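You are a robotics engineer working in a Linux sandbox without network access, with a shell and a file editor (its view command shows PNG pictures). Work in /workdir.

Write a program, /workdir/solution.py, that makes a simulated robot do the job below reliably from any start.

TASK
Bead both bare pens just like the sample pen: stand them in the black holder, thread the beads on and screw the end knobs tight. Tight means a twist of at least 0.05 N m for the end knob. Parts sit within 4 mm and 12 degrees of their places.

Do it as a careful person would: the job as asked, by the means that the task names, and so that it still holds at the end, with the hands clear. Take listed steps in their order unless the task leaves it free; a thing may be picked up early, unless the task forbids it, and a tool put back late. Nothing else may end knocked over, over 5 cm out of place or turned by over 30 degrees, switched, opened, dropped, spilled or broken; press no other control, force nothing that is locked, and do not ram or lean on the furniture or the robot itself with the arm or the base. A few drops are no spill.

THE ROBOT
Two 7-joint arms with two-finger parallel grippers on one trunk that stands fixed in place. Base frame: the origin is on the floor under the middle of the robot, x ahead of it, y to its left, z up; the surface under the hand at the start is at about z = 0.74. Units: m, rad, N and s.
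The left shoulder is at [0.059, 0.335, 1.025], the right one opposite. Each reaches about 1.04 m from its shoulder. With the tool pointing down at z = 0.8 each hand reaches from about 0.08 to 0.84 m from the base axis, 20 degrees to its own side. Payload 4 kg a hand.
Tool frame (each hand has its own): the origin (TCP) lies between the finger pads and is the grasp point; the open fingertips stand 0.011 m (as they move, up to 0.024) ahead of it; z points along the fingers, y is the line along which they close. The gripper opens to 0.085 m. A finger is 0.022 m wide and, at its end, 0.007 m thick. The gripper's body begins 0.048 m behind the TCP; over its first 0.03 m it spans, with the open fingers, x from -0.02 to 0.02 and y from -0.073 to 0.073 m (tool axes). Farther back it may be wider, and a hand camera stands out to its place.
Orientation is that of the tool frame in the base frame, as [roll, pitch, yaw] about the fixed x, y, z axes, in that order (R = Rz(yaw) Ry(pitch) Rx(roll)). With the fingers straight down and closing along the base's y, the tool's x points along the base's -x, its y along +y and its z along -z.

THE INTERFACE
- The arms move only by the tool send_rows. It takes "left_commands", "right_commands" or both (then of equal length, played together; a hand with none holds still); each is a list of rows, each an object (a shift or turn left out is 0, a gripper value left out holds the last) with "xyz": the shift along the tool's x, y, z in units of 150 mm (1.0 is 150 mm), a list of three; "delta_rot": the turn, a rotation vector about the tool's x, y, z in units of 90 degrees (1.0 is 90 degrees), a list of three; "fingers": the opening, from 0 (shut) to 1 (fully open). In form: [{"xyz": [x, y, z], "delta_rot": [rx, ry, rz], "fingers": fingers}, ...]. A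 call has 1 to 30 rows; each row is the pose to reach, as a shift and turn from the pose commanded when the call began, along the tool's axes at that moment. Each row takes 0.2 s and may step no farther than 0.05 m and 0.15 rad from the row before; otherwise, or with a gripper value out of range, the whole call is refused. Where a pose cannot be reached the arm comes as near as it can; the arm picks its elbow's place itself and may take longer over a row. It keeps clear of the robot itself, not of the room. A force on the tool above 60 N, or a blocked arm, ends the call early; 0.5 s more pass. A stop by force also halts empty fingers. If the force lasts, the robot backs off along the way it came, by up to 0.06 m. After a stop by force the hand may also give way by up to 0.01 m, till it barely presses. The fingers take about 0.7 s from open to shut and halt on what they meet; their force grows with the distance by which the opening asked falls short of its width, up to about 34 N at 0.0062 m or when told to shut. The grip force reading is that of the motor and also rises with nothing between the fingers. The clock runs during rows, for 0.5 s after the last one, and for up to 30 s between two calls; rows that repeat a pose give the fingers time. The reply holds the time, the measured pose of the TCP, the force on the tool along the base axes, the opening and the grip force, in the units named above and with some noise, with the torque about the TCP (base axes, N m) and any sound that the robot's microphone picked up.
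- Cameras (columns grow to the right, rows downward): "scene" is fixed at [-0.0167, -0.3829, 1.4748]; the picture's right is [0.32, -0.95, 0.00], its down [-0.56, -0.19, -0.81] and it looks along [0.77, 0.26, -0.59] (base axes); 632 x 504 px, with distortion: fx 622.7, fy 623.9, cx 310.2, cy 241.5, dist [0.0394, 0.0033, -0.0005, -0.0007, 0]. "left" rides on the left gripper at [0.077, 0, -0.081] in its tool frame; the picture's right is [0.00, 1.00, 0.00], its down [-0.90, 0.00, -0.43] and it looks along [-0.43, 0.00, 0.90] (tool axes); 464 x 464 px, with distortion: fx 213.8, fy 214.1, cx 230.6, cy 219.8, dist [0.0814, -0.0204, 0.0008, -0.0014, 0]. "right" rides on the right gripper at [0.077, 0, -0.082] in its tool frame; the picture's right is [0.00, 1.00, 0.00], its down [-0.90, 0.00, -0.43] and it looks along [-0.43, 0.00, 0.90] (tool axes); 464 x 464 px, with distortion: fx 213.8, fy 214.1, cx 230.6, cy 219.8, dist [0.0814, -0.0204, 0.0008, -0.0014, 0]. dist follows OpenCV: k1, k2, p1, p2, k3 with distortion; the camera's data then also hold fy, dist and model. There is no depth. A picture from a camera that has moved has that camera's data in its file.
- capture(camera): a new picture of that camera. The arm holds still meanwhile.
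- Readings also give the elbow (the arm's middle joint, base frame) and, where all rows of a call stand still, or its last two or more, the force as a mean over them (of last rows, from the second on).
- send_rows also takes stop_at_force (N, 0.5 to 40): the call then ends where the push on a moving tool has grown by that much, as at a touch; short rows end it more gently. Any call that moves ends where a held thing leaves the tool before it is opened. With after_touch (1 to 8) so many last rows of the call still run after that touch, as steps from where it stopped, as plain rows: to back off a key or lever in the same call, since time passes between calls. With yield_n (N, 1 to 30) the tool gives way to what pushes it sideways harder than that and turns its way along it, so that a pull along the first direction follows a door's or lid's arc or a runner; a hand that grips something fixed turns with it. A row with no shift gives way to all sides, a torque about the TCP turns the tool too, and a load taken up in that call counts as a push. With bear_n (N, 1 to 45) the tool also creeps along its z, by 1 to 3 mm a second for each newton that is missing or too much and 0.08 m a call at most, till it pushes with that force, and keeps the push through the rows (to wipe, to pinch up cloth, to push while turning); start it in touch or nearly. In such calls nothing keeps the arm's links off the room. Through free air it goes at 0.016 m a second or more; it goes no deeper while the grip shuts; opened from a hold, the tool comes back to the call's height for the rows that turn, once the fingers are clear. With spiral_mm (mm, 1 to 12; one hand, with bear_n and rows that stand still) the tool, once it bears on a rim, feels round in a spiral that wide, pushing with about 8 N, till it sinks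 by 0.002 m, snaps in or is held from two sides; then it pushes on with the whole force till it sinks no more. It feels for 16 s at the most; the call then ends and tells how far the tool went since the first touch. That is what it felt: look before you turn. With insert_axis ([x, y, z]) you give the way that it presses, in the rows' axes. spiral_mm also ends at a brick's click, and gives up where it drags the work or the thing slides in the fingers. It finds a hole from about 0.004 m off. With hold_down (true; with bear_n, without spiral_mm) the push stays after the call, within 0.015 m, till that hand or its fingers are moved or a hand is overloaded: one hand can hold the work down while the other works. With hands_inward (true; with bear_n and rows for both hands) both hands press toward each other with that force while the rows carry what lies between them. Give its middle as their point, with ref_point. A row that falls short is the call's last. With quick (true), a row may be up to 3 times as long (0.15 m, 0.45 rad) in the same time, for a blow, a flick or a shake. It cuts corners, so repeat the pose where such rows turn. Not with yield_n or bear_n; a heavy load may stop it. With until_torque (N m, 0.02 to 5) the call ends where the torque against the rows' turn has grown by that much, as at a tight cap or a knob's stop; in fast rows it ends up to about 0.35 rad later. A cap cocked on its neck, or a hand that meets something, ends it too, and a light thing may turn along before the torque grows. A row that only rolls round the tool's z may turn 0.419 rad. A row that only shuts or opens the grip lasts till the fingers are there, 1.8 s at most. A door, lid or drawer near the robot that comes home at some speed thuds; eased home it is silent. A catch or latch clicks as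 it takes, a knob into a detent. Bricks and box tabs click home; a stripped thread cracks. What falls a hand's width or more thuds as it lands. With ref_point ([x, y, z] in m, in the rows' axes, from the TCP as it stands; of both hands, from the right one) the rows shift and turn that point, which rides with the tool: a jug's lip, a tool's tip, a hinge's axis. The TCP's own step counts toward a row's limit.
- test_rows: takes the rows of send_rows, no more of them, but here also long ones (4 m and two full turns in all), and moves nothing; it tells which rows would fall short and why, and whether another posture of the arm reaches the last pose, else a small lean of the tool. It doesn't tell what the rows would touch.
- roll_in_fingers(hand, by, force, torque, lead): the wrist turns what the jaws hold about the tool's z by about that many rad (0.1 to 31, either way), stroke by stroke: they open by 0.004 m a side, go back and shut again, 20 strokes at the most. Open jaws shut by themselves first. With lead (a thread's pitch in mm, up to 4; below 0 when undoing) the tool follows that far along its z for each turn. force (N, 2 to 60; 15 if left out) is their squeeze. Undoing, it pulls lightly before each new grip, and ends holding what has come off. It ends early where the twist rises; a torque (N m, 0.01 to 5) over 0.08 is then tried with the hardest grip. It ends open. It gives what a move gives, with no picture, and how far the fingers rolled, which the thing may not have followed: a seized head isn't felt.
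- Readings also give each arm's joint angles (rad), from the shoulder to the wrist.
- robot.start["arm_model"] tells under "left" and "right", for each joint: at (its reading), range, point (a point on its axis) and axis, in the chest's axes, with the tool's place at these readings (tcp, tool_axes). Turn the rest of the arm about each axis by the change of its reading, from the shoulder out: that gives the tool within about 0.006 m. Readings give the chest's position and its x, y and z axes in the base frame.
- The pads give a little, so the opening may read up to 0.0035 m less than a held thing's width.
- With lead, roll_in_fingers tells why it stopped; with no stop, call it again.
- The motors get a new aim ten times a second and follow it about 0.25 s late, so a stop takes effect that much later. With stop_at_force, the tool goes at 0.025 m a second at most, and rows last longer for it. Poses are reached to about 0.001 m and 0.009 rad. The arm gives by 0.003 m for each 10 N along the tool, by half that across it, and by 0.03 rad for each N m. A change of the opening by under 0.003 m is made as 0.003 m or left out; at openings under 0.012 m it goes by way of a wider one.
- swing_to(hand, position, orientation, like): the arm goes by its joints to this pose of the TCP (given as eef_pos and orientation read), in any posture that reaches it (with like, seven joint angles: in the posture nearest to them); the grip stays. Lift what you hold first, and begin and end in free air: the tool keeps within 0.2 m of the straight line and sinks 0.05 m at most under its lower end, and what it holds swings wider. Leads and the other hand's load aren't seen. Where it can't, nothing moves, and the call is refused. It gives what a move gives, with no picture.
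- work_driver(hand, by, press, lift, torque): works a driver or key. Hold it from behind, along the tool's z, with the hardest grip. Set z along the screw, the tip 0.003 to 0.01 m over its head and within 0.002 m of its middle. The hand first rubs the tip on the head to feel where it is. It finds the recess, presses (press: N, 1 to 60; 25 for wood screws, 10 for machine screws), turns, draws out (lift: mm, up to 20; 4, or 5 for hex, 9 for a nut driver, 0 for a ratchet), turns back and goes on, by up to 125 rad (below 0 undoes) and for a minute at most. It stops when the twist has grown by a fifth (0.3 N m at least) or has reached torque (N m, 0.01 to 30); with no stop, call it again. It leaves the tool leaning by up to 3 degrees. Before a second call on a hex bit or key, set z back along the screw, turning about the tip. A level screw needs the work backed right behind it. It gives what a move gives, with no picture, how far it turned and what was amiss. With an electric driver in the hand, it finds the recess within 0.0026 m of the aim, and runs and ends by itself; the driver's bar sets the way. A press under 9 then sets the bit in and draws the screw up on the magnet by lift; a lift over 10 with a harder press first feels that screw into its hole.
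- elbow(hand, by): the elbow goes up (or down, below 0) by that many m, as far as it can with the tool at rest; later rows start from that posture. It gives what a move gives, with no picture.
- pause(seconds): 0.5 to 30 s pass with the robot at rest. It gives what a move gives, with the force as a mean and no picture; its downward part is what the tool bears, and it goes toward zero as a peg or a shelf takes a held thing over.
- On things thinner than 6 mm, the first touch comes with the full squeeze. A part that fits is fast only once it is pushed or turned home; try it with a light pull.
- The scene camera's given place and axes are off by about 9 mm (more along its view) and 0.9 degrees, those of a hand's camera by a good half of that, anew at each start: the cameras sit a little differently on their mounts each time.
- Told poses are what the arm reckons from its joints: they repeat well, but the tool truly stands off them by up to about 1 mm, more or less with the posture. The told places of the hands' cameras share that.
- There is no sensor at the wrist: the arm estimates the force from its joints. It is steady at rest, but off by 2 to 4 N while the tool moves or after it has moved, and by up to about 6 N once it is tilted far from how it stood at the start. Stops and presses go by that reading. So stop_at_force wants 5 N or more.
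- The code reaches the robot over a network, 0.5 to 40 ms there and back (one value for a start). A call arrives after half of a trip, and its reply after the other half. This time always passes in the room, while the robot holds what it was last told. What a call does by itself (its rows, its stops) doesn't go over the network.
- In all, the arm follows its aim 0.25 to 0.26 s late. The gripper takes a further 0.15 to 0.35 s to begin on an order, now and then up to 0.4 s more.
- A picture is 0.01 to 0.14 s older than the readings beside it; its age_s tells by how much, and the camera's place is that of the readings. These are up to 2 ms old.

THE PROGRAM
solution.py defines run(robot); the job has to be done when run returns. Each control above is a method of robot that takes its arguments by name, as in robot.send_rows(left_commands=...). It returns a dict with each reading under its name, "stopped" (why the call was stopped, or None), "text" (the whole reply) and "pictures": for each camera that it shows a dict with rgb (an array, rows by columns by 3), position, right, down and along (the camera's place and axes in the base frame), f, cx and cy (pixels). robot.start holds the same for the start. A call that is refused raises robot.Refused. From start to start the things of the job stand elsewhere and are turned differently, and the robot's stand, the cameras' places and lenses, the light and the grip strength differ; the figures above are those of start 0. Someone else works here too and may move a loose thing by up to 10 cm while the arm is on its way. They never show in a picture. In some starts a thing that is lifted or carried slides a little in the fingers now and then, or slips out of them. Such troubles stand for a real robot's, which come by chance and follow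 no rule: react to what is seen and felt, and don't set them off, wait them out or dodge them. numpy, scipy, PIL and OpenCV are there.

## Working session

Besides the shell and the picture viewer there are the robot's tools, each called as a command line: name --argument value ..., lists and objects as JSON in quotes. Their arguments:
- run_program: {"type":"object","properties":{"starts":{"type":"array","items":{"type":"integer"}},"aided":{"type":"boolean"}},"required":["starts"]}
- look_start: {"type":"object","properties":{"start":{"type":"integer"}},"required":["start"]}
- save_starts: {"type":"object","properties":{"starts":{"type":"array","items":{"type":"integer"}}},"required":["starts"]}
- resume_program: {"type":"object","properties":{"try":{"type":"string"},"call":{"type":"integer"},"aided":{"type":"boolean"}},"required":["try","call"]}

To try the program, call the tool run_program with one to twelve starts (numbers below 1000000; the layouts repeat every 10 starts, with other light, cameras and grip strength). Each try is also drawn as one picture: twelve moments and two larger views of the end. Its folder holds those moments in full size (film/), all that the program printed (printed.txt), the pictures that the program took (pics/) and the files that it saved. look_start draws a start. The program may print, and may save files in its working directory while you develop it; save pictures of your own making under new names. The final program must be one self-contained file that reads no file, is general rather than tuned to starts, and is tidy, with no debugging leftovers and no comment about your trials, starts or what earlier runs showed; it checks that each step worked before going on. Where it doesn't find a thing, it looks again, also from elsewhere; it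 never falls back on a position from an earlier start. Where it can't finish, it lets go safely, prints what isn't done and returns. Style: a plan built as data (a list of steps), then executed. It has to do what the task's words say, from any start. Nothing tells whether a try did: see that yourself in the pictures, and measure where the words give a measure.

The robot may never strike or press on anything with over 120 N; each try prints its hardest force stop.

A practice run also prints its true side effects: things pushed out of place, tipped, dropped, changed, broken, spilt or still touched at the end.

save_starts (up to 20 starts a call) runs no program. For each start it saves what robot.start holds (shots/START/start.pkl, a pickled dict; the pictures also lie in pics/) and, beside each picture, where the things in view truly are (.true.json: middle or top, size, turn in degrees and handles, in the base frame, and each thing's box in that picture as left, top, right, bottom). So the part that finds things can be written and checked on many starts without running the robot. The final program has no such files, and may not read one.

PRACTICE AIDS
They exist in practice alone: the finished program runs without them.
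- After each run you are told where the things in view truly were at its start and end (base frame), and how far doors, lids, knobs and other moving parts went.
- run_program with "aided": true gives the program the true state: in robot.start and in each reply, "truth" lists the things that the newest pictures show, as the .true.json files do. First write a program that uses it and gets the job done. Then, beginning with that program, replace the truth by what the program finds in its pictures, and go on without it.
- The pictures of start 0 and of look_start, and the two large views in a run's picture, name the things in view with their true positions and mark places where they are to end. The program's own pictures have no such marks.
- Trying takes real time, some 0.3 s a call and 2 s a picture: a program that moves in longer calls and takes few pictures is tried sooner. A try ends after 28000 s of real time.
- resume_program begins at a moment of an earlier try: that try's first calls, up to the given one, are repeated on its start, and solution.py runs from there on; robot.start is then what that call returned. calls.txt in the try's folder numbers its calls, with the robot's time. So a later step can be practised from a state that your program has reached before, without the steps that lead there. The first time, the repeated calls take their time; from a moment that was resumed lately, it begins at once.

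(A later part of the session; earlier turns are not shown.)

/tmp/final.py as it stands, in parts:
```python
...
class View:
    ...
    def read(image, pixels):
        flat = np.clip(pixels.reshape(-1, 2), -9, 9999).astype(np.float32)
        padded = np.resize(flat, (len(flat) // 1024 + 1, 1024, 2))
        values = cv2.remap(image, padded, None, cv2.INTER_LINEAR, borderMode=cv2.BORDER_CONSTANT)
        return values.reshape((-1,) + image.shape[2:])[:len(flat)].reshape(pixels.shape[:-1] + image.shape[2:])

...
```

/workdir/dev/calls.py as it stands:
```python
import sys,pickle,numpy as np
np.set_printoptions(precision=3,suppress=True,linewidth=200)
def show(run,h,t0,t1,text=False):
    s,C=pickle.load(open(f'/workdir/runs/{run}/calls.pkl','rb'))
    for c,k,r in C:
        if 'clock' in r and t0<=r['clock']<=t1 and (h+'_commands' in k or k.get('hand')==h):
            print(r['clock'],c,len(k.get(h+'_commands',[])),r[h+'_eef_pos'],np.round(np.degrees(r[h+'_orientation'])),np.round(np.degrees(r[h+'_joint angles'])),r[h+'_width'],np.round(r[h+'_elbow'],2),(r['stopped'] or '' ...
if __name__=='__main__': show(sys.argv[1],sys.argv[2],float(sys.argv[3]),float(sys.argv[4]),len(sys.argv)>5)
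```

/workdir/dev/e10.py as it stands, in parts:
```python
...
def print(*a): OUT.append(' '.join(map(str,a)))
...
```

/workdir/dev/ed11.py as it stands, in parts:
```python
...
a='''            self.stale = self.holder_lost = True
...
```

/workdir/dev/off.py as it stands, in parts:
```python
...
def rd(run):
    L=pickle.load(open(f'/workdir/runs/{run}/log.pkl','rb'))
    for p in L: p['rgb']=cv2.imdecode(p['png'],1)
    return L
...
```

run_program --starts '[20,21,22,23,24,25,26,27,28,29]'

```text
start 20: the program ran to its end; ended at 1293 s after 799 calls; force stops 0; side effects: none; picture: runs/027_start20/film.png
truly, at the start (base frame, m): pen holder middle [0.83, -0.025, 0.77], turned 100.0 degrees; bare pen middle [0.621, -0.008, 0.772], turned -2.0 degrees; purple rhinestone bead middle [0.765, 0.101, 0.756], turned 57.0 degrees; silver spacer middle [0.741, 0.217, 0.761], turned 178.0 degrees; pearl bead middle [0.653, -0.175, 0.761], turned 165.0 degrees; gold spacer middle [0.625, 0.122, 0.761], turned 178.0 degrees; teal rhinestone bead middle [0.611, -0.325, 0.748], turned 110.0 degrees; bare pen middle [0.675, -0.009, 0.772], turned -2.0 degrees; purple rhinestone bead middle [0.616, 0.296, 0.748], turned -53.0 degrees; silver spacer middle [0.727, -0.239, 0.761], turned 178.0 degrees; pearl bead middle [0.722, 0.088, 0.756], turned 131.0 degrees; gold spacer middle [0.671, -0.237, 0.761], turned 178.0 degrees; teal rhinestone bead middle [0.698, 0.177, 0.761], turned 93.0 degrees; end knob middle [0.687, -0.14, 0.761], turned 134.0 degrees; end knob middle [0.546, 0.083, 0.748], turned -150.0 degrees; black rhinestone bead middle [0.617, -0.138, 0.765], turned 178.0 degrees
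truly, at the end (base frame, m): pen holder middle [0.83, -0.025, 0.77], turned 100.0 degrees; bare pen middle [0.839, -0.063, 0.829], turned -56.0 degrees; purple rhinestone bead middle [0.824, 0.015, 0.84], turned 36.0 degrees; silver spacer middle [0.839, -0.062, 0.852], turned 152.0 degrees; pearl bead middle [0.84, -0.061, 0.865], turned 145.0 degrees; gold spacer middle [0.84, -0.061, 0.877], turned 158.0 degrees; teal rhinestone bead middle [0.84, -0.06, 0.889], turned 91.0 degrees; bare pen middle [0.823, 0.015, 0.829], turned 13.0 degrees; purple rhinestone bead middle [0.838, -0.062, 0.84], turned -80.0 degrees; silver spacer middle [0.824, 0.014, 0.852], turned 158.0 degrees; pearl bead middle [0.823, 0.015, 0.865], turned 71.0 degrees; gold spacer middle [0.823, 0.015, 0.877], turned 168.0 degrees; teal rhinestone bead middle [0.823, 0.015, 0.889], turned 55.0 degrees; end knob middle [0.84, -0.06, 0.905], turned 61.0 degrees; end knob middle [0.823, 0.015, 0.905], turned 158.0 degrees; pink rhinestone bead middle [0.685, 0.218, 0.765], turned 178.0 degrees
The sample reads, from the collar up: purple bead, silver spacer, pearl bead, gold spacer, teal bead
Both pens stand in the holder, beaded like the sample, with their end knobs tight.
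real 2920

start 21: the program ran to its end; ended at 1289 s after 773 calls; force stops 0; side effects: none; picture: runs/027_start21/film.png
truly, at the start (base frame, m): pen holder middle [0.777, -0.057, 0.77], turned -72.0 degrees; bare pen middle [0.599, -0.083, 0.772], turned 0.0 degrees; purple rhinestone bead middle [0.604, 0.131, 0.761], turned -125.0 degrees; silver spacer middle [0.714, 0.145, 0.761], turned 180.0 degrees; pearl bead middle [0.544, -0.248, 0.748], turned -14.0 degrees; gold spacer middle [0.6, 0.047, 0.761], turned 180.0 degrees; teal rhinestone bead middle [0.62, -0.283, 0.761], turned -122.0 degrees; bare pen middle [0.654, -0.083, 0.772], turned 0.0 degrees; purple rhinestone bead middle [0.576, 0.17, 0.756], turned -117.0 degrees; silver spacer middle [0.712, -0.311, 0.761], turned 180.0 degrees; pearl bead middle [0.662, 0.082, 0.761], turned -87.0 degrees; gold spacer middle [0.655, -0.311, 0.761], turned 180.0 degrees; teal rhinestone bead middle [0.515, -0.015, 0.749], turned 96.0 degrees; end knob middle [0.826, -0.245, 0.756], turned 35.0 degrees; end knob middle [0.55, 0.084, 0.748], turned 172.0 degrees; black rhinestone bead middle [0.599, -0.213, 0.765], turned 180.0 degrees
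truly, at the end (base frame, m): pen holder middle [0.775, -0.058, 0.77], turned -72.0 degrees; bare pen middle [0.787, -0.097, 0.829], turned -57.0 degrees; purple rhinestone bead middle [0.762, -0.018, 0.84], turned 156.0 degrees; silver spacer middle [0.786, -0.098, 0.852], turned 124.0 degrees; pearl bead middle [0.762, -0.018, 0.865], turned -92.0 degrees; gold spacer middle [0.762, -0.017, 0.877], turned 83.0 degrees; teal rhinestone bead middle [0.762, -0.017, 0.889], turned 143.0 degrees; bare pen middle [0.762, -0.019, 0.829], turned -91.0 degrees; purple rhinestone bead middle [0.786, -0.098, 0.84], turned -169.0 degrees; silver spacer middle [0.762, -0.018, 0.852], turned 74.0 degrees; pearl bead middle [0.785, -0.098, 0.864], turned 177.0 degrees; gold spacer middle [0.785, -0.099, 0.877], turned 106.0 degrees; teal rhinestone bead middle [0.785, -0.099, 0.889], turned 61.0 degrees; end knob middle [0.761, -0.017, 0.905], turned -109.0 degrees; end knob middle [0.785, -0.099, 0.905], turned 10.0 degrees; pink rhinestone bead middle [0.657, 0.145, 0.765], turned 180.0 degrees
The sample reads, from the collar up: purple bead, silver spacer, pearl bead, gold spacer, teal bead
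Both pens stand in the holder, beaded like the sample, with their end knobs tight.
real 2964

start 22: the program ran to its end; ended at 1292 s after 782 calls; force stops 0; side effects: none; picture: runs/027_start22/film.png
truly, at the start (base frame, m): pen holder middle [0.83, -0.041, 0.77], turned 2.0 degrees; bare pen middle [0.595, -0.025, 0.772], turned 0.0 degrees; purple rhinestone bead middle [0.691, 0.131, 0.761], turned -88.0 degrees; silver spacer middle [0.709, 0.203, 0.761], turned 180.0 degrees; pearl bead middle [0.61, -0.314, 0.748], turned 144.0 degrees; gold spacer middle [0.595, 0.105, 0.761], turned 180.0 degrees; teal rhinestone bead middle [0.633, -0.152, 0.761], turned -102.0 degrees; bare pen middle [0.65, -0.025, 0.772], turned 0.0 degrees; purple rhinestone bead middle [0.661, 0.32, 0.748], turned -6.0 degrees; silver spacer middle [0.709, -0.253, 0.761], turned 180.0 degrees; pearl bead middle [0.621, 0.101, 0.762], turned 107.0 degrees; gold spacer middle [0.652, -0.253, 0.761], turned 180.0 degrees; teal rhinestone bead middle [0.678, 0.056, 0.756], turned 23.0 degrees; end knob middle [0.771, -0.204, 0.756], turned 52.0 degrees; end knob middle [0.538, 0.211, 0.748], turned 2.0 degrees; black rhinestone bead middle [0.595, -0.155, 0.765], turned 180.0 degrees
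truly, at the end (base frame, m): pen holder middle [0.792, -0.04, 0.77], turned 2.0 degrees; bare pen middle [0.752, -0.041, 0.829], turned -114.0 degrees; purple rhinestone bead middle [0.832, -0.039, 0.84], turned -172.0 degrees; silver spacer middle [0.753, -0.041, 0.852], turned 88.0 degrees; pearl bead middle [0.833, -0.038, 0.865], turned 27.0 degrees; gold spacer middle [0.753, -0.042, 0.877], turned 86.0 degrees; teal rhinestone bead middle [0.833, -0.038, 0.889], turned 166.0 degrees; bare pen middle [0.832, -0.039, 0.829], turned -30.0 degrees; purple rhinestone bead middle [0.753, -0.042, 0.84], turned -122.0 degrees; silver spacer middle [0.833, -0.039, 0.852], turned 81.0 degrees; pearl bead middle [0.753, -0.042, 0.865], turned -9.0 degrees; gold spacer middle [0.833, -0.039, 0.877], turned 82.0 degrees; teal rhinestone bead middle [0.753, -0.041, 0.889], turned -63.0 degrees; end knob middle [0.832, -0.039, 0.905], turned -128.0 degrees; end knob middle [0.752, -0.041, 0.905], turned 162.0 degrees; pink rhinestone bead middle [0.652, 0.203, 0.765], turned -180.0 degrees
The sample reads, from the collar up: purple bead, silver spacer, pearl bead, gold spacer, teal bead
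Both pens stand in the holder, beaded like the sample, with their end knobs tight.
real 2790

start 23: the program ran to its end; ended at 1711 s after 1334 calls; force stops 0; side effects: pn bead on the floor; picture: runs/027_start23/film.png
truly, at the start (base frame, m): pen holder middle [0.754, 0.042, 0.77], turned 73.0 degrees; bare pen middle [0.586, 0.024, 0.772], turned -3.0 degrees; purple rhinestone bead middle [0.631, 0.202, 0.761], turned -169.0 degrees; silver spacer middle [0.711, 0.247, 0.761], turned 177.0 degrees; pearl bead middle [0.535, -0.223, 0.756], turned 64.0 degrees; gold spacer middle [0.592, 0.154, 0.761], turned 177.0 degrees; teal rhinestone bead middle [0.68, -0.293, 0.748], turned -161.0 degrees; bare pen middle [0.641, 0.022, 0.772], turned -3.0 degrees; purple rhinestone bead middle [0.544, 0.285, 0.748], turned 78.0 degrees; silver spacer middle [0.689, -0.209, 0.761], turned 177.0 degrees; pearl bead middle [0.661, 0.176, 0.762], turned -9.0 degrees; gold spacer middle [0.632, -0.206, 0.761], turned 177.0 degrees; teal rhinestone bead middle [0.709, 0.198, 0.765], turned 177.0 degrees; end knob middle [0.664, -0.084, 0.756], turned 13.0 degrees; end knob middle [0.507, 0.077, 0.748], turned -89.0 degrees; black rhinestone bead middle [0.58, -0.105, 0.765], turned 177.0 degrees
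truly, at the end (base frame, m): pen holder middle [0.754, 0.042, 0.77], turned 73.0 degrees; bare pen middle [0.742, 0.005, 0.829], turned 30.0 degrees; purple rhinestone bead middle [0.742, 0.005, 0.84], turned -174.0 degrees; silver spacer middle [0.711, 0.247, 0.761], turned 177.0 degrees; pearl bead middle [0.535, -0.223, 0.756], turned 64.0 degrees; gold spacer middle [0.741, 0.006, 0.877], turned 168.0 degrees; teal rhinestone bead middle [0.741, 0.006, 0.889], turned -142.0 degrees; bare pen middle [0.765, 0.082, 0.829], turned -15.0 degrees; silver spacer middle [0.742, 0.005, 0.852], turned -164.0 degrees; pearl bead middle [0.741, 0.005, 0.865], turned -63.0 degrees; gold spacer middle [0.632, -0.206, 0.761], turned 177.0 degrees; teal rhinestone bead middle [0.709, 0.198, 0.765], turned 177.0 degrees; end knob middle [0.664, -0.084, 0.756], turned 14.0 degrees; end knob middle [0.507, 0.077, 0.748], turned -89.0 degrees; pink rhinestone bead middle [0.654, 0.249, 0.765], turned 177.0 degrees; bead peg plate middle [0.634, -0.158, 0.755], turned -93.0 degrees
The sample reads, from the collar up: purple bead, silver spacer, pearl bead, gold spacer, teal bead
thread part 1 onto pen 1: the left arm stopped: stopped in row 5 (left hand): the held thing left the tool; the commanded pose is now the measured one
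thread part 1 onto pen 2: no purple bead is in view
thread part 1 onto pen 2: no purple bead is in view
thread part 1 onto pen 2: no purple bead is in view
thread part 1 onto pen 2: no purple bead is in view
thread part 1 onto pen 2: no purple bead is in view
thread part 1 onto pen 2: no purple bead is in view
thread part 1 onto pen 2: no purple bead is in view
thread part 1 onto pen 2: no purple bead is in view
Not done: thread part 1 onto pen 2; thread part 2 onto pen 2; thread part 3 onto pen 2; thread part 4 onto pen 2; thread part 5 onto pen 2; put the end knob on pen 1; screw the end knob of pen 1 tight; put the end knob on pen 2; screw the end knob of pen 2 tight; look both pens over
real 1439

start 24: the program ran to its end; ended at 1453 s after 884 calls; force stops 0; side effects: none; picture: runs/027_start24/film.png
truly, at the start (base frame, m): pen holder middle [0.806, -0.05, 0.77], turned -107.0 degrees; bare pen middle [0.601, -0.041, 0.772], turned 0.0 degrees; purple rhinestone bead middle [0.663, 0.121, 0.762], turned 150.0 degrees; silver spacer middle [0.714, 0.188, 0.761], turned -180.0 degrees; pearl bead middle [0.658, -0.35, 0.748], turned 142.0 degrees; gold spacer middle [0.601, 0.089, 0.761], turned -180.0 degrees; teal rhinestone bead middle [0.546, -0.218, 0.748], turned -19.0 degrees; bare pen middle [0.656, -0.04, 0.772], turned 0.0 degrees; purple rhinestone bead middle [0.582, 0.264, 0.748], turned 159.0 degrees; silver spacer middle [0.716, -0.268, 0.761], turned -180.0 degrees; pearl bead middle [0.712, 0.045, 0.756], turned 63.0 degrees; gold spacer middle [0.659, -0.268, 0.761], turned -180.0 degrees; teal rhinestone bead middle [0.679, 0.135, 0.761], turned -75.0 degrees; end knob middle [0.774, -0.191, 0.756], turned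 78.0 degrees; end knob middle [0.544, 0.19, 0.748], turned 137.0 degrees; black rhinestone bead middle [0.602, -0.171, 0.765], turned -180.0 degrees
truly, at the end (base frame, m): pen holder middle [0.805, -0.052, 0.77], turned -107.0 degrees; bare pen middle [0.794, -0.09, 0.829], turned -89.0 degrees; purple rhinestone bead middle [0.816, -0.013, 0.84], turned -40.0 degrees; silver spacer middle [0.795, -0.09, 0.852], turned 143.0 degrees; pearl bead middle [0.816, -0.014, 0.865], turned 56.0 degrees; gold spacer middle [0.795, -0.09, 0.877], turned 121.0 degrees; teal rhinestone bead middle [0.795, -0.09, 0.889], turned -34.0 degrees; bare pen middle [0.816, -0.013, 0.829], turned -66.0 degrees; purple rhinestone bead middle [0.795, -0.09, 0.84], turned 106.0 degrees; silver spacer middle [0.816, -0.013, 0.852], turned 88.0 degrees; pearl bead middle [0.795, -0.09, 0.865], turned -9.0 degrees; gold spacer middle [0.817, -0.014, 0.877], turned 169.0 degrees; teal rhinestone bead middle [0.816, -0.014, 0.889], turned -170.0 degrees; end knob middle [0.816, -0.013, 0.905], turned -12.0 degrees; end knob middle [0.795, -0.089, 0.905], turned -11.0 degrees; pink rhinestone bead middle [0.657, 0.188, 0.765], turned -180.0 degrees
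truly, parts that move: door lever turns from 0 (shut) to 40 (open) degrees: -0 at the start, -0 to -0 on the way, -0 at the end
The sample reads, from the collar up: purple bead, silver spacer, pearl bead, gold spacer, teal bead
thread part 3 onto pen 1: the right arm stopped: stopped in row 3 (right hand): the held thing left the tool; the commanded pose is now the measured one
Both pens stand in the holder, beaded like the sample, with their end knobs tight.
real 2979

start 25: the program ran to its end; ended at 1484 s after 907 calls; force stops 0; side effects: none; picture: runs/027_start25/film.png
truly, at the start (base frame, m): pen holder middle [0.813, -0.1, 0.77], turned 172.0 degrees; bare pen middle [0.589, -0.093, 0.772], turned -10.0 degrees; purple rhinestone bead middle [0.671, 0.05, 0.761], turned 52.0 degrees; silver spacer middle [0.74, 0.112, 0.761], turned 170.0 degrees; pearl bead middle [0.491, -0.287, 0.749], turned -105.0 degrees; gold spacer middle [0.611, 0.035, 0.761], turned 170.0 degrees; teal rhinestone bead middle [0.601, -0.3, 0.762], turned 127.0 degrees; bare pen middle [0.643, -0.102, 0.772], turned -10.0 degrees; purple rhinestone bead middle [0.626, 0.203, 0.748], turned -104.0 degrees; silver spacer middle [0.662, -0.337, 0.761], turned 170.0 degrees; pearl bead middle [0.622, 0.113, 0.762], turned 169.0 degrees; gold spacer middle [0.605, -0.327, 0.761], turned 170.0 degrees; teal rhinestone bead middle [0.716, 0.049, 0.761], turned -171.0 degrees; end knob middle [0.772, -0.214, 0.756], turned -99.0 degrees; end knob middle [0.55, 0.077, 0.748], turned 127.0 degrees; black rhinestone bead middle [0.566, -0.221, 0.765], turned 170.0 degrees
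truly, at the end (base frame, m): pen holder middle [0.777, -0.097, 0.77], turned 168.0 degrees; bare pen middle [0.737, -0.087, 0.829], turned -77.0 degrees; purple rhinestone bead middle [0.816, -0.104, 0.84], turned -2.0 degrees; silver spacer middle [0.736, -0.086, 0.852], turned 111.0 degrees; pearl bead middle [0.817, -0.104, 0.865], turned -121.0 degrees; gold spacer middle [0.817, -0.103, 0.877], turned 106.0 degrees; teal rhinestone bead middle [0.817, -0.103, 0.889], turned 46.0 degrees; bare pen middle [0.816, -0.104, 0.829], turned 0.0 degrees; purple rhinestone bead middle [0.736, -0.087, 0.84], turned 122.0 degrees; silver spacer middle [0.817, -0.104, 0.852], turned 159.0 degrees; pearl bead middle [0.736, -0.086, 0.864], turned 1.0 degrees; gold spacer middle [0.735, -0.086, 0.877], turned 17.0 degrees; teal rhinestone bead middle [0.735, -0.085, 0.889], turned 99.0 degrees; end knob middle [0.817, -0.102, 0.905], turned 150.0 degrees; end knob middle [0.735, -0.085, 0.905], turned -14.0 degrees; pink rhinestone bead middle [0.684, 0.121, 0.765], turned 170.0 degrees
The sample reads, from the collar up: purple bead, silver spacer, pearl bead, gold spacer, teal bead
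thread part 1 onto pen 1: the purple bead is no longer where it was
Both pens stand in the holder, beaded like the sample, with their end knobs tight.
real 3104

start 26: the program ran to its end; ended at 1241 s after 743 calls; force stops 0; side effects: none; picture: runs/027_start26/film.png
truly, at the start (base frame, m): pen holder middle [0.812, 0.113, 0.77], turned -170.0 degrees; bare pen middle [0.586, 0.066, 0.772], turned -2.0 degrees; purple rhinestone bead middle [0.688, 0.153, 0.756], turned -176.0 degrees; silver spacer middle [0.707, 0.29, 0.761], turned 178.0 degrees; pearl bead middle [0.621, -0.038, 0.756], turned 152.0 degrees; gold spacer middle [0.59, 0.196, 0.761], turned 178.0 degrees; teal rhinestone bead middle [0.676, -0.232, 0.748], turned -44.0 degrees; bare pen middle [0.641, 0.064, 0.772], turned -2.0 degrees; purple rhinestone bead middle [0.608, 0.358, 0.748], turned 121.0 degrees; silver spacer middle [0.692, -0.166, 0.761], turned 178.0 degrees; pearl bead middle [0.647, 0.194, 0.765], turned 178.0 degrees; gold spacer middle [0.635, -0.164, 0.761], turned 178.0 degrees; teal rhinestone bead middle [0.685, 0.236, 0.761], turned -75.0 degrees; end knob middle [0.785, -0.037, 0.756], turned -3.0 degrees; end knob middle [0.535, 0.132, 0.748], turned 22.0 degrees; pink rhinestone bead middle [0.65, 0.292, 0.765], turned 178.0 degrees
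truly, at the end (base frame, m): pen holder middle [0.775, 0.113, 0.77], turned -171.0 degrees; bare pen middle [0.736, 0.106, 0.829], turned -111.0 degrees; purple rhinestone bead middle [0.815, 0.121, 0.84], turned 151.0 degrees; silver spacer middle [0.815, 0.121, 0.852], turned 91.0 degrees; pearl bead middle [0.815, 0.122, 0.865], turned 150.0 degrees; gold spacer middle [0.815, 0.122, 0.877], turned 75.0 degrees; teal rhinestone bead middle [0.737, 0.106, 0.889], turned -100.0 degrees; bare pen middle [0.815, 0.121, 0.829], turned -32.0 degrees; purple rhinestone bead middle [0.736, 0.107, 0.84], turned 31.0 degrees; silver spacer middle [0.736, 0.107, 0.852], turned 120.0 degrees; pearl bead middle [0.737, 0.106, 0.865], turned 91.0 degrees; gold spacer middle [0.737, 0.106, 0.877], turned 125.0 degrees; teal rhinestone bead middle [0.815, 0.122, 0.889], turned 164.0 degrees; end knob middle [0.815, 0.123, 0.905], turned -168.0 degrees; end knob middle [0.737, 0.106, 0.905], turned -156.0 degrees; pink rhinestone bead middle [0.651, 0.292, 0.765], turned 178.0 degrees
The sample reads, from the collar up: purple bead, silver spacer, pearl bead, gold spacer, teal bead
Both pens stand in the holder, beaded like the sample, with their end knobs tight.
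real 2651

start 27: the program ran to its end; ended at 1604 s after 963 calls; force stops 0; side effects: none; picture: runs/027_start27/film.png
truly, at the start (base frame, m): pen holder middle [0.802, -0.049, 0.77], turned -179.0 degrees; bare pen middle [0.611, -0.082, 0.772], turned 2.0 degrees; purple rhinestone bead middle [0.726, -0.016, 0.757], turned -176.0 degrees; silver spacer middle [0.716, 0.151, 0.761], turned -178.0 degrees; pearl bead middle [0.577, -0.19, 0.756], turned 178.0 degrees; gold spacer middle [0.606, 0.048, 0.761], turned -178.0 degrees; teal rhinestone bead middle [0.539, -0.265, 0.748], turned 82.0 degrees; bare pen middle [0.666, -0.079, 0.772], turned 2.0 degrees; purple rhinestone bead middle [0.597, 0.271, 0.748], turned 4.0 degrees; silver spacer middle [0.735, -0.305, 0.761], turned -178.0 degrees; pearl bead middle [0.648, 0.015, 0.757], turned 0.0 degrees; gold spacer middle [0.678, -0.307, 0.761], turned -178.0 degrees; teal rhinestone bead middle [0.672, 0.079, 0.761], turned 31.0 degrees; end knob middle [0.693, -0.207, 0.761], turned 52.0 degrees; end knob middle [0.543, 0.029, 0.748], turned 157.0 degrees; pink rhinestone bead middle [0.659, 0.148, 0.765], turned -178.0 degrees
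truly, at the end (base frame, m): pen holder middle [0.792, -0.048, 0.77], turned -176.0 degrees; bare pen middle [0.832, -0.044, 0.829], turned -37.0 degrees; purple rhinestone bead middle [0.752, -0.051, 0.84], turned -33.0 degrees; silver spacer middle [0.832, -0.042, 0.852], turned 86.0 degrees; pearl bead middle [0.752, -0.051, 0.865], turned 100.0 degrees; gold spacer middle [0.832, -0.042, 0.877], turned 127.0 degrees; teal rhinestone bead middle [0.832, -0.042, 0.889], turned -13.0 degrees; bare pen middle [0.752, -0.051, 0.829], turned -48.0 degrees; purple rhinestone bead middle [0.832, -0.043, 0.84], turned -96.0 degrees; silver spacer middle [0.752, -0.051, 0.852], turned 121.0 degrees; pearl bead middle [0.832, -0.042, 0.865], turned 95.0 degrees; gold spacer middle [0.752, -0.051, 0.877], turned 122.0 degrees; teal rhinestone bead middle [0.752, -0.051, 0.889], turned -71.0 degrees; end knob middle [0.833, -0.042, 0.905], turned -36.0 degrees; end knob middle [0.752, -0.051, 0.905], turned 20.0 degrees; pink rhinestone bead middle [0.659, 0.149, 0.765], turned -178.0 degrees
The sample reads, from the collar up: purple bead, silver spacer, pearl bead, gold spacer, teal bead
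thread part 3 onto pen 1: the pearl bead is no longer where it was
thread part 1 onto pen 2: the left arm stopped: stopped in row 1 (left hand): the held thing left the tool; the commanded pose is now the measured one
Both pens stand in the holder, beaded like the sample, with their end knobs tight.
real 2870

start 28: the program ran to its end; ended at 1324 s after 826 calls; force stops 0; side effects: none; picture: runs/027_start28/film.png
truly, at the start (base frame, m): pen holder middle [0.794, -0.075, 0.77], turned 102.0 degrees; bare pen middle [0.595, -0.075, 0.772], turned 0.0 degrees; purple rhinestone bead middle [0.707, -0.032, 0.756], turned 135.0 degrees; silver spacer middle [0.709, 0.153, 0.761], turned 180.0 degrees; pearl bead middle [0.615, -0.357, 0.748], turned -177.0 degrees; gold spacer middle [0.595, 0.055, 0.761], turned 180.0 degrees; teal rhinestone bead middle [0.573, -0.346, 0.748], turned 131.0 degrees; bare pen middle [0.65, -0.075, 0.772], turned 0.0 degrees; purple rhinestone bead middle [0.604, 0.205, 0.748], turned -93.0 degrees; silver spacer middle [0.709, -0.303, 0.761], turned 180.0 degrees; pearl bead middle [0.631, 0.048, 0.761], turned -92.0 degrees; gold spacer middle [0.652, -0.303, 0.761], turned 180.0 degrees; teal rhinestone bead middle [0.687, 0.066, 0.761], turned -94.0 degrees; end knob middle [0.703, -0.265, 0.761], turned -118.0 degrees; end knob middle [0.569, 0.111, 0.756], turned 159.0 degrees; pink rhinestone bead middle [0.652, 0.153, 0.765], turned 180.0 degrees
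truly, at the end (base frame, m): pen holder middle [0.792, -0.076, 0.77], turned 101.0 degrees; bare pen middle [0.801, -0.115, 0.829], turned -70.0 degrees; purple rhinestone bead middle [0.783, -0.034, 0.84], turned 94.0 degrees; silver spacer middle [0.802, -0.115, 0.852], turned 114.0 degrees; pearl bead middle [0.782, -0.034, 0.865], turned 100.0 degrees; gold spacer middle [0.782, -0.034, 0.877], turned 141.0 degrees; teal rhinestone bead middle [0.804, -0.115, 0.889], turned 123.0 degrees; bare pen middle [0.783, -0.035, 0.829], turned -11.0 degrees; purple rhinestone bead middle [0.802, -0.115, 0.84], turned 65.0 degrees; silver spacer middle [0.782, -0.035, 0.852], turned 131.0 degrees; pearl bead middle [0.803, -0.115, 0.865], turned -173.0 degrees; gold spacer middle [0.803, -0.115, 0.877], turned 107.0 degrees; teal rhinestone bead middle [0.782, -0.034, 0.889], turned -151.0 degrees; end knob middle [0.804, -0.114, 0.905], turned 143.0 degrees; end knob middle [0.781, -0.033, 0.905], turned 20.0 degrees; pink rhinestone bead middle [0.652, 0.154, 0.765], turned -180.0 degrees
The sample reads, from the collar up: purple bead, silver spacer, pearl bead, gold spacer, teal bead
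Both pens stand in the holder, beaded like the sample, with their end knobs tight.
real 3060

start 29: the program ran to its end; ended at 285 s after 190 calls; force stops 0; side effects: none; picture: runs/027_start29/film.png
truly, at the start (base frame, m): pen holder middle [0.812, 0.082, 0.77], turned 42.0 degrees; bare pen middle [0.595, 0.075, 0.772], turned 0.0 degrees; purple rhinestone bead middle [0.699, 0.19, 0.761], turned 102.0 degrees; silver spacer middle [0.709, 0.303, 0.761], turned 180.0 degrees; pearl bead middle [0.535, -0.047, 0.748], turned -91.0 degrees; gold spacer middle [0.595, 0.205, 0.761], turned 180.0 degrees; teal rhinestone bead middle [0.66, -0.239, 0.748], turned -151.0 degrees; bare pen middle [0.65, 0.075, 0.772], turned 0.0 degrees; purple rhinestone bead middle [0.554, 0.368, 0.748], turned -80.0 degrees; silver spacer middle [0.709, -0.153, 0.761], turned 180.0 degrees; pearl bead middle [0.652, 0.205, 0.765], turned 180.0 degrees; gold spacer middle [0.652, -0.153, 0.761], turned 180.0 degrees; teal rhinestone bead middle [0.709, 0.254, 0.765], turned 180.0 degrees; end knob middle [0.814, -0.049, 0.756], turned 23.0 degrees; end knob middle [0.537, 0.297, 0.748], turned 127.0 degrees; pink rhinestone bead middle [0.652, 0.303, 0.765], turned 180.0 degrees
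truly, at the end (base frame, m): pen holder middle [0.789, 0.08, 0.77], turned 37.0 degrees; bare pen middle [0.81, 0.129, 0.76], turned -48.0 degrees; purple rhinestone bead middle [0.699, 0.19, 0.761], turned 102.0 degrees; silver spacer middle [0.709, 0.303, 0.761], turned 180.0 degrees; pearl bead middle [0.535, -0.047, 0.748], turned -91.0 degrees; gold spacer middle [0.595, 0.205, 0.761], turned 180.0 degrees; teal rhinestone bead middle [0.66, -0.239, 0.748], turned -151.0 degrees; bare pen middle [0.757, 0.056, 0.829], turned 14.0 degrees; purple rhinestone bead middle [0.554, 0.368, 0.748], turned -80.0 degrees; silver spacer middle [0.71, -0.164, 0.761], turned 176.0 degrees; pearl bead middle [0.652, 0.205, 0.765], turned 180.0 degrees; gold spacer middle [0.653, -0.16, 0.761], turned 176.0 degrees; teal rhinestone bead middle [0.709, 0.254, 0.765], turned 180.0 degrees; end knob middle [0.814, -0.049, 0.756], turned 23.0 degrees; end knob middle [0.537, 0.297, 0.748], turned 127.0 degrees; pink rhinestone bead middle [0.652, 0.303, 0.765], turned 180.0 degrees
The sample reads, from the collar up: purple bead, silver spacer, pearl bead, gold spacer, teal bead
stand pen 1 in the holder: the check shows that it has not worked
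stand pen 2 in the holder: the pen cannot be grasped where it lies
stand pen 2 in the holder: the pen cannot be grasped where it lies
stand pen 2 in the holder: the pen cannot be grasped where it lies
stand pen 2 in the holder: the pen cannot be grasped where it lies
stand pen 2 in the holder: the pen cannot be grasped where it lies
stand pen 2 in the holder: the pen cannot be grasped where it lies
stand pen 2 in the holder: the pen cannot be grasped where it lies
stand pen 2 in the holder: the pen cannot be grasped where it lies
Not done: stand pen 2 in the holder; thread part 1 onto pen 1; thread part 2 onto pen 1; thread part 3 onto pen 1; thread part 4 onto pen 1; thread part 5 onto pen 1; thread part 1 onto pen 2; thread part 2 onto pen 2; thread part 3 onto pen 2; thread part 4 onto pen 2; thread part 5 onto pen 2; put the end knob on pen 1; screw the end knob of pen 1 tight; put the end knob on pen 2; screw the end knob of pen 2 tight; look both pens over
real 265
```

```bash
cd /workdir; cut -c1-260 runs/027_start29/notes.txt | head -50; echo; grep -v stock runs/027_start23/notes.txt | sed -n 1,32p | cut -c1-220
```

```text
   0.0 #0 STEP find the board and the parts
  61.1 #20 stock [('purple', 0.53, 0.554, 0.368, 0.748), ('purple', 0.4, 0.699, 0.19, 0.761), ('teal b', 0.42, 0.66, -0.24, 0.748), ('teal b', 0.41, 0.709, 0.254, 0.765), ('gold s', 0.58, 0.595, 0.204, 0.761), ('gold s', 0.57, 0.652, -0.154, 0.761), ('silver',
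  61.1 #20 STEP read the sample pen
  77.2 #22 order 0.189 1.2
  77.2 #22 STEP see that the holder stands firm
 120.0 #28 STEP stand pen 1 in the holder
 127.8 #29 pen hover right 1.6 [0.44 3.8  0.  ] 0.412
 141.3 #31 socket 0.21 [-1.   -3.67  0.  ]
 142.8 #32 pen held 0.876 [12.85 -0.12  2.82] 12.4
 148.1 #32 pen in 0.0347 [ 1.9 -0.4 -0.7]
 160.4 #35 rod 0 0.072 0.13 [-3.67  6.83  0.  ]
 196.3 #49 stock [('purple', 0.48, 0.554, 0.368, 0.748), ('purple', 0.36, 0.699, 0.19, 0.761), ('teal b', 0.37, 0.659, -0.24, 0.748), ('teal b', 0.37, 0.71, 0.254, 0.765), ('gold s', 0.58, 0.595, 0.205, 0.761), ('gold s', 0.45, 0.654, -0.162, 0.757), ('silver'
 215.9 #55 rod 0 0.072 0.12 [-2.44 -5.33  0.  ]
 225.8 #56 pen hover left 1.3 [ 0.16 -0.95  0.  ] 0.381
 248.6 #58 socket 0.343 [ 0.33 -0.22  0.  ]
 250.2 #59 pen held 2.27 [0.56 0.9  0.11] 0.641
 255.5 #59 pen in 0.0333 [ 4.5 -1.6  2. ]
 269.0 #62 rod 0 0.072 0.48 [-0.56  0.06  0.  ]
 269.0 #62 STEP stand pen 2 in the holder
 269.0 #62 TROUBLE the pen cannot be grasped where it lies carry_out/call/stand_pen/pick_pen/plan_pen
 275.2 #62 TROUBLE the pen cannot be grasped where it lies carry_out/call/stand_pen/pick_pen/plan_pen
 276.7 #62 TROUBLE the pen cannot be grasped where it lies carry_out/call/stand_pen/pick_pen/plan_pen
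 278.1 #62 TROUBLE the pen cannot be grasped where it lies carry_out/call/stand_pen/pick_pen/plan_pen
 279.6 #62 TROUBLE the pen cannot be grasped where it lies carry_out/call/stand_pen/pick_pen/plan_pen
 281.0 #62 TROUBLE the pen cannot be grasped where it lies carry_out/call/stand_pen/pick_pen/plan_pen
 282.5 #62 TROUBLE the pen cannot be grasped where it lies carry_out/call/stand_pen/pick_pen/plan_pen
 283.9 #62 TROUBLE the pen cannot be grasped where it lies carry_out/call/stand_pen/pick_pen/plan_pen

   0.0 #0 STEP find the board and the parts
  53.4 #20 STEP read the sample pen
  70.8 #22 order 0.205 1.06
  70.8 #22 STEP see that the holder stands firm
  83.1 #25 STEP stand pen 1 in the holder
  90.9 #26 pen hover right 1.54 [0.07 5.32 0.  ] 0.191
 105.9 #28 socket 0.403 [-2.11  1.11  0.  ]
 107.6 #29 pen held 2.22 [-1.66  1.67  0.98] 0.918
 112.9 #29 pen in 0.0337 [-0.4  0.9  3.6]
 124.6 #32 rod 0 0.072 0.49 [ 1.72 -1.5   0.  ]
 124.6 #32 STEP stand pen 2 in the holder
 132.0 #33 pen hover left 1.29 [-2.34  1.62  0.  ] 1.38
 145.7 #35 socket 0.437 [-0.22  0.89  0.  ]
 147.7 #36 pen held 2.16 [-1.63  0.67  1.99] 0.569
 152.9 #36 pen in 0.0345 [ 3.5 -3.2  0.4]
 164.6 #39 rod 1 0.072 0.52 [-0.89  3.    0.  ]
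 164.6 #39 STEP thread part 1 onto pen 1
 164.6 #39 grasp purple bead left -36 0.14 0.0258
 174.6 #40 hover purple bead 0.668 [ 0.42 -0.58  0.  ]
 174.6 #40 hole [-0.03 -0.14  0.99] 0.41
 182.3 #40 HEARD ['heard: thud']
 182.3 #40 STOPPED stopped in row 5 (left hand): the held thing left the tool; the commanded pose is now the measured one
 182.3 #40 TROUBLE the left arm stopped: stopped in row 5 (left hand): the held thing left the tool; the commanded pose is now the measured one carry_out/call/thread/bring_over_rod/go/travel/send
 183.4 #40 HEARD ['heard: thud']
 223.1 #54 grasp purple bead left -28 0.04 0.0258
 229.9 #55 hover purple bead 0.459 [-0.08 -0.75  0.  ]
 229.9 #55 hole [0. 0. 1.] 0.479
 244.6 #59 rod 0 0.072 0.56 [ 3.   -1.17  0.  ]
 246.3 #60 held 1.35 [-0.4  -0.55  0.  ]
 249.0 #60 entry False [-0.36 -0.54  0.69] [ 1.8 -2.1  1.4]
 252.1 #60 seat [-0.75  0.43 -4.12] [ 0.9 -1.1  0.5]
 261.3 #63 sits purple bead 0.171 0.259
```

View /workdir/runs/027_start29/film.png

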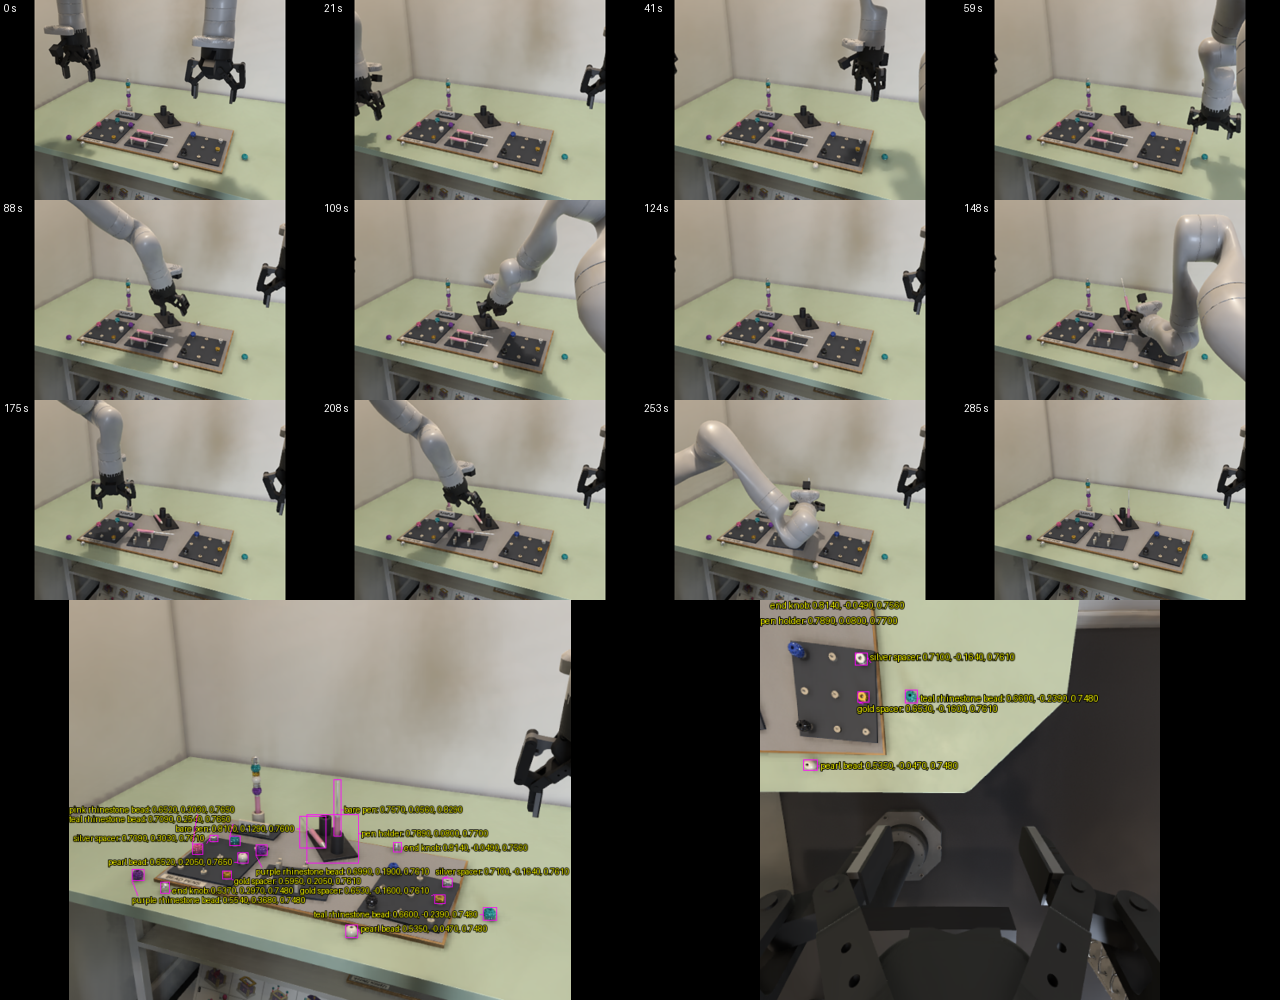

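```bash
cd /workdir && cat dev/sheet.py; ls runs/027_start29/film; python3 - <<'E'
exec(open('/workdir/dev/off.py').read())
L=rd('027_start29')
for i in range(22,35): print(i,L[i]['cam'],L[i]['tag'],np.round(L[i]['state'][L[i]['cam']+'_eef_pos'],3),np.round(np.degrees(L[i]['state'][L[i]['cam']+'_orientation'])),L[i]['state'][L[i]['cam']+'_width'])
im=np.vstack([np.hstack([L[i]['rgb'] for i in r]) for r in ((28,29,30),(31,32,33))])
cv2.imwrite('/workdir/v/a.png',im[...,::-1])
E
python3 dev/calls.py 027_start29 right 120 162 | cut -c1-200
```

```text
import sys,pickle,numpy as np,cv2
from PIL import Image
def sheet(ims,out,cols=3,scale=1.0,labels=None):
    ims=[cv2.resize(np.ascontiguousarray(i),None,fx=scale,fy=scale,interpolation=cv2.INTER_CUBIC) for i in ims]
    h=max(i.shape[0] for i in ims); w=max(i.shape[1] for i in ims)
    rows=(len(ims)+cols-1)//cols
    W=np.zeros((rows*h,cols*w,3),np.uint8)
    for k,i in enumerate(ims):
        if i.ndim==2: i=np.dstack([i]*3)
        i=i.copy()
        if labels: cv2.putText(i,str(labels[k]),(3,12),cv2.FONT_HERSHEY_SIMPLEX,0.42,(255,255,0),1,cv2.LINE_AA)
        W[k//cols*h:k//cols*h+i.shape[0],k%cols*w:k%cols*w+i.shape[1]]=i
    Image.fromarray(W).save(out)
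if __name__=='__main__':
    L=pickle.load(open(sys.argv[1],'rb'))
    idx=eval(sys.argv[2]) if len(sys.argv)>2 else range(len(L))
    sc=float(sys.argv[3]) if len(sys.argv)>3 else 1
    cols=int(sys.argv[4]) if len(sys.argv)>4 else 3
    sheet([L[i]['rgb'] for i in idx],'/workdir/v/s.png',cols,sc,[f"{i} {L[i]['tag']}" for i in idx])
00_0s.png
01_21s.png
02_41s.png
03_59s.png
04_88s.png
05_109s.png
06_124s.png
07_148s.png
08_175s.png
09_208s.png
10_253s.png
11_285s.png
22 left call/steady_holder/examine_holder/look_round/look_from/look_from_one_of [0.736 0.192 0.863] [180. -10. -15.] 0.0852
23 left call/steady_holder/examine_holder/look_round/look_from/look_from_one_of [0.694 0.119 0.862] [-180.  -20.  -15.] 0.0852
24 left call/steady_holder/examine_holder/look_round/look_from/look_from_one_of [0.717 0.025 0.848] [-180.  -30.  -15.] 0.0852
25 left call/steady_holder/examine_holder/look_round/look_from/look_from_one_of [0.744 0.18  0.847] [180. -30. -15.] 0.0852
26 left call/steady_holder/examine_holder/look_round/look_from/look_from_one_of [0.685 0.115 0.856] [180. -30. -15.] 0.0852
27 left call/steady_holder/examine_holder/look_round/look_from/look_from_one_of [0.689 0.026 0.848] [-180.  -30.  -15.] 0.0852
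28 right call/stand_pen/pick_pen [0.595 0.094 0.828] [-180.   10.  -90.] 0.0257
29 right call/stand_pen/sight_socket [0.75  0.048 0.877] [-179.  -80.   44.] 0.0108
30 right call/stand_pen/sight_socket/look_past_load [ 0.671 -0.01   0.837] [-179.  -80.   44.] 0.0108
31 right call/stand_pen/pen_in_hand [0.749 0.044 0.872] [-179.  -80.   44.] 0.0108
32 right call/pen_stands/rod_shows/look_at_pen [0.751 0.047 0.963] [180. -39.  40.] 0.0264
33 right call/pen_stands/rod_shows/look_at_pen/look_past_load [0.683 0.021 0.864] [-180.  -39.   40.] 0.0264
34 right call/pen_stands/rod_shows/look_at_pen/look_past_load [ 0.787 -0.016  0.864] [180. -39.  41.] 0.0264
127.8 send_rows 15 [0.595, 0.0935, 0.8277] [-180.   10.  -90.] [  37.   58.    7.   53.  -16.   64. -117.] 0.0257 [ 0.35 -0.12  1.25]  
128.8 send_rows 1 [0.5954, 0.0945, 0.8032] [-180.   10.  -90.] [  37.   60.    7.   54.  -16.   61. -117.] 0.0257 [ 0.35 -0.11  1.24]  
129.7 send_rows 2 [0.5946, 0.0949, 0.8033] [-180.   10.  -90.] [  37.   60.    7.   54.  -16.   61. -117.] 0.0257 [ 0.35 -0.11  1.24]  
131.1 send_rows 4 [0.5947, 0.095, 0.7829] [180.  10. -90.] [  37.   61.    6.   55.  -16.   59. -116.] 0.0257 [ 0.36 -0.11  1.23]  
132.2 send_rows 1 [0.5947, 0.095, 0.783] [180.  10. -90.] [  37.   61.    6.   55.  -16.   59. -116.] 0.0103 [ 0.36 -0.11  1.23]  
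133.5 send_rows 4 [0.5947, 0.095, 0.8132] [180.  10. -90.] [  37.   59.    7.   54.  -16.   63. -117.] 0.0108 [ 0.35 -0.12  1.24]  
139.7 send_rows 28 [0.7505, 0.0476, 0.877] [-179.  -80.   44.] [ 18.  63.  -1.  93.  31. -58. -11.] 0.0108 [ 0.42 -0.22  1.22]  
141.3 send_rows 5 [0.6714, -0.0101, 0.8371] [-179.  -80.   44.] [ 15.  65.   0. 110.  31. -75.  -3.] 0.0108 [ 0.43 -0.24  1.21]  
142.8 send_rows 5 [0.749, 0.0444, 0.872] [-179.  -80.   44.] [ 17.  63.  -1.  94.  31. -59. -11.] 0.0108 [ 0.42 -0.22  1.21]  
145.8 send_rows 3 [0.7494, 0.0429, 0.8558] [-179.  -80.   44.] [ 17.  65.  -1.  93.  31. -60. -10.] 0.0108 [ 0.43 -0.22  1.2 ]  
148.1 send_rows 9 [0.7493, 0.0439, 0.812] [178. -80.  47.] [ 18.  71.  -1.  90.  30. -63.  -9.] 0.0108 [ 0.44 -0.21  1.16]  
149.2 send_rows 1 [0.7493, 0.0439, 0.8122] [178. -80.  47.] [ 18.  71.  -1.  90.  30. -63.  -9.] 0.0156 [ 0.44 -0.21  1.16]  
150.4 send_rows 1 [0.7493, 0.0439, 0.8122] [178. -80.  47.] [ 18.  71.  -1.  90.  30. -63.  -9.] 0.0264 [ 0.44 -0.21  1.16]  
152.8 send_rows 9 [0.7495, 0.0431, 0.9327] [178. -80.  47.] [ 17.  56.  -1.  95.  33. -54. -14.] 0.0264 [ 0.39 -0.23  1.26]  
156.1 send_rows 13 [0.7507, 0.0469, 0.9627] [180. -39.  40.] [  7.  52. -40.  64.  37.  35.  -7.] 0.0264 [ 0.39 -0.3   1.29]  
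158.2 send_rows 7 [0.6826, 0.021, 0.8637] [-180.  -39.   40.] [ 10.  48. -25.  88.  42.  11. -20.] 0.0264 [ 0.37 -0.28  1.31]  
160.4 send_rows 8 [0.787, -0.0161, 0.8638] [180. -39.  41.] [  0.  61. -40.  67.  40.  25.  -2.] 0.0264 [ 0.43 -0.34  1.23]  
```

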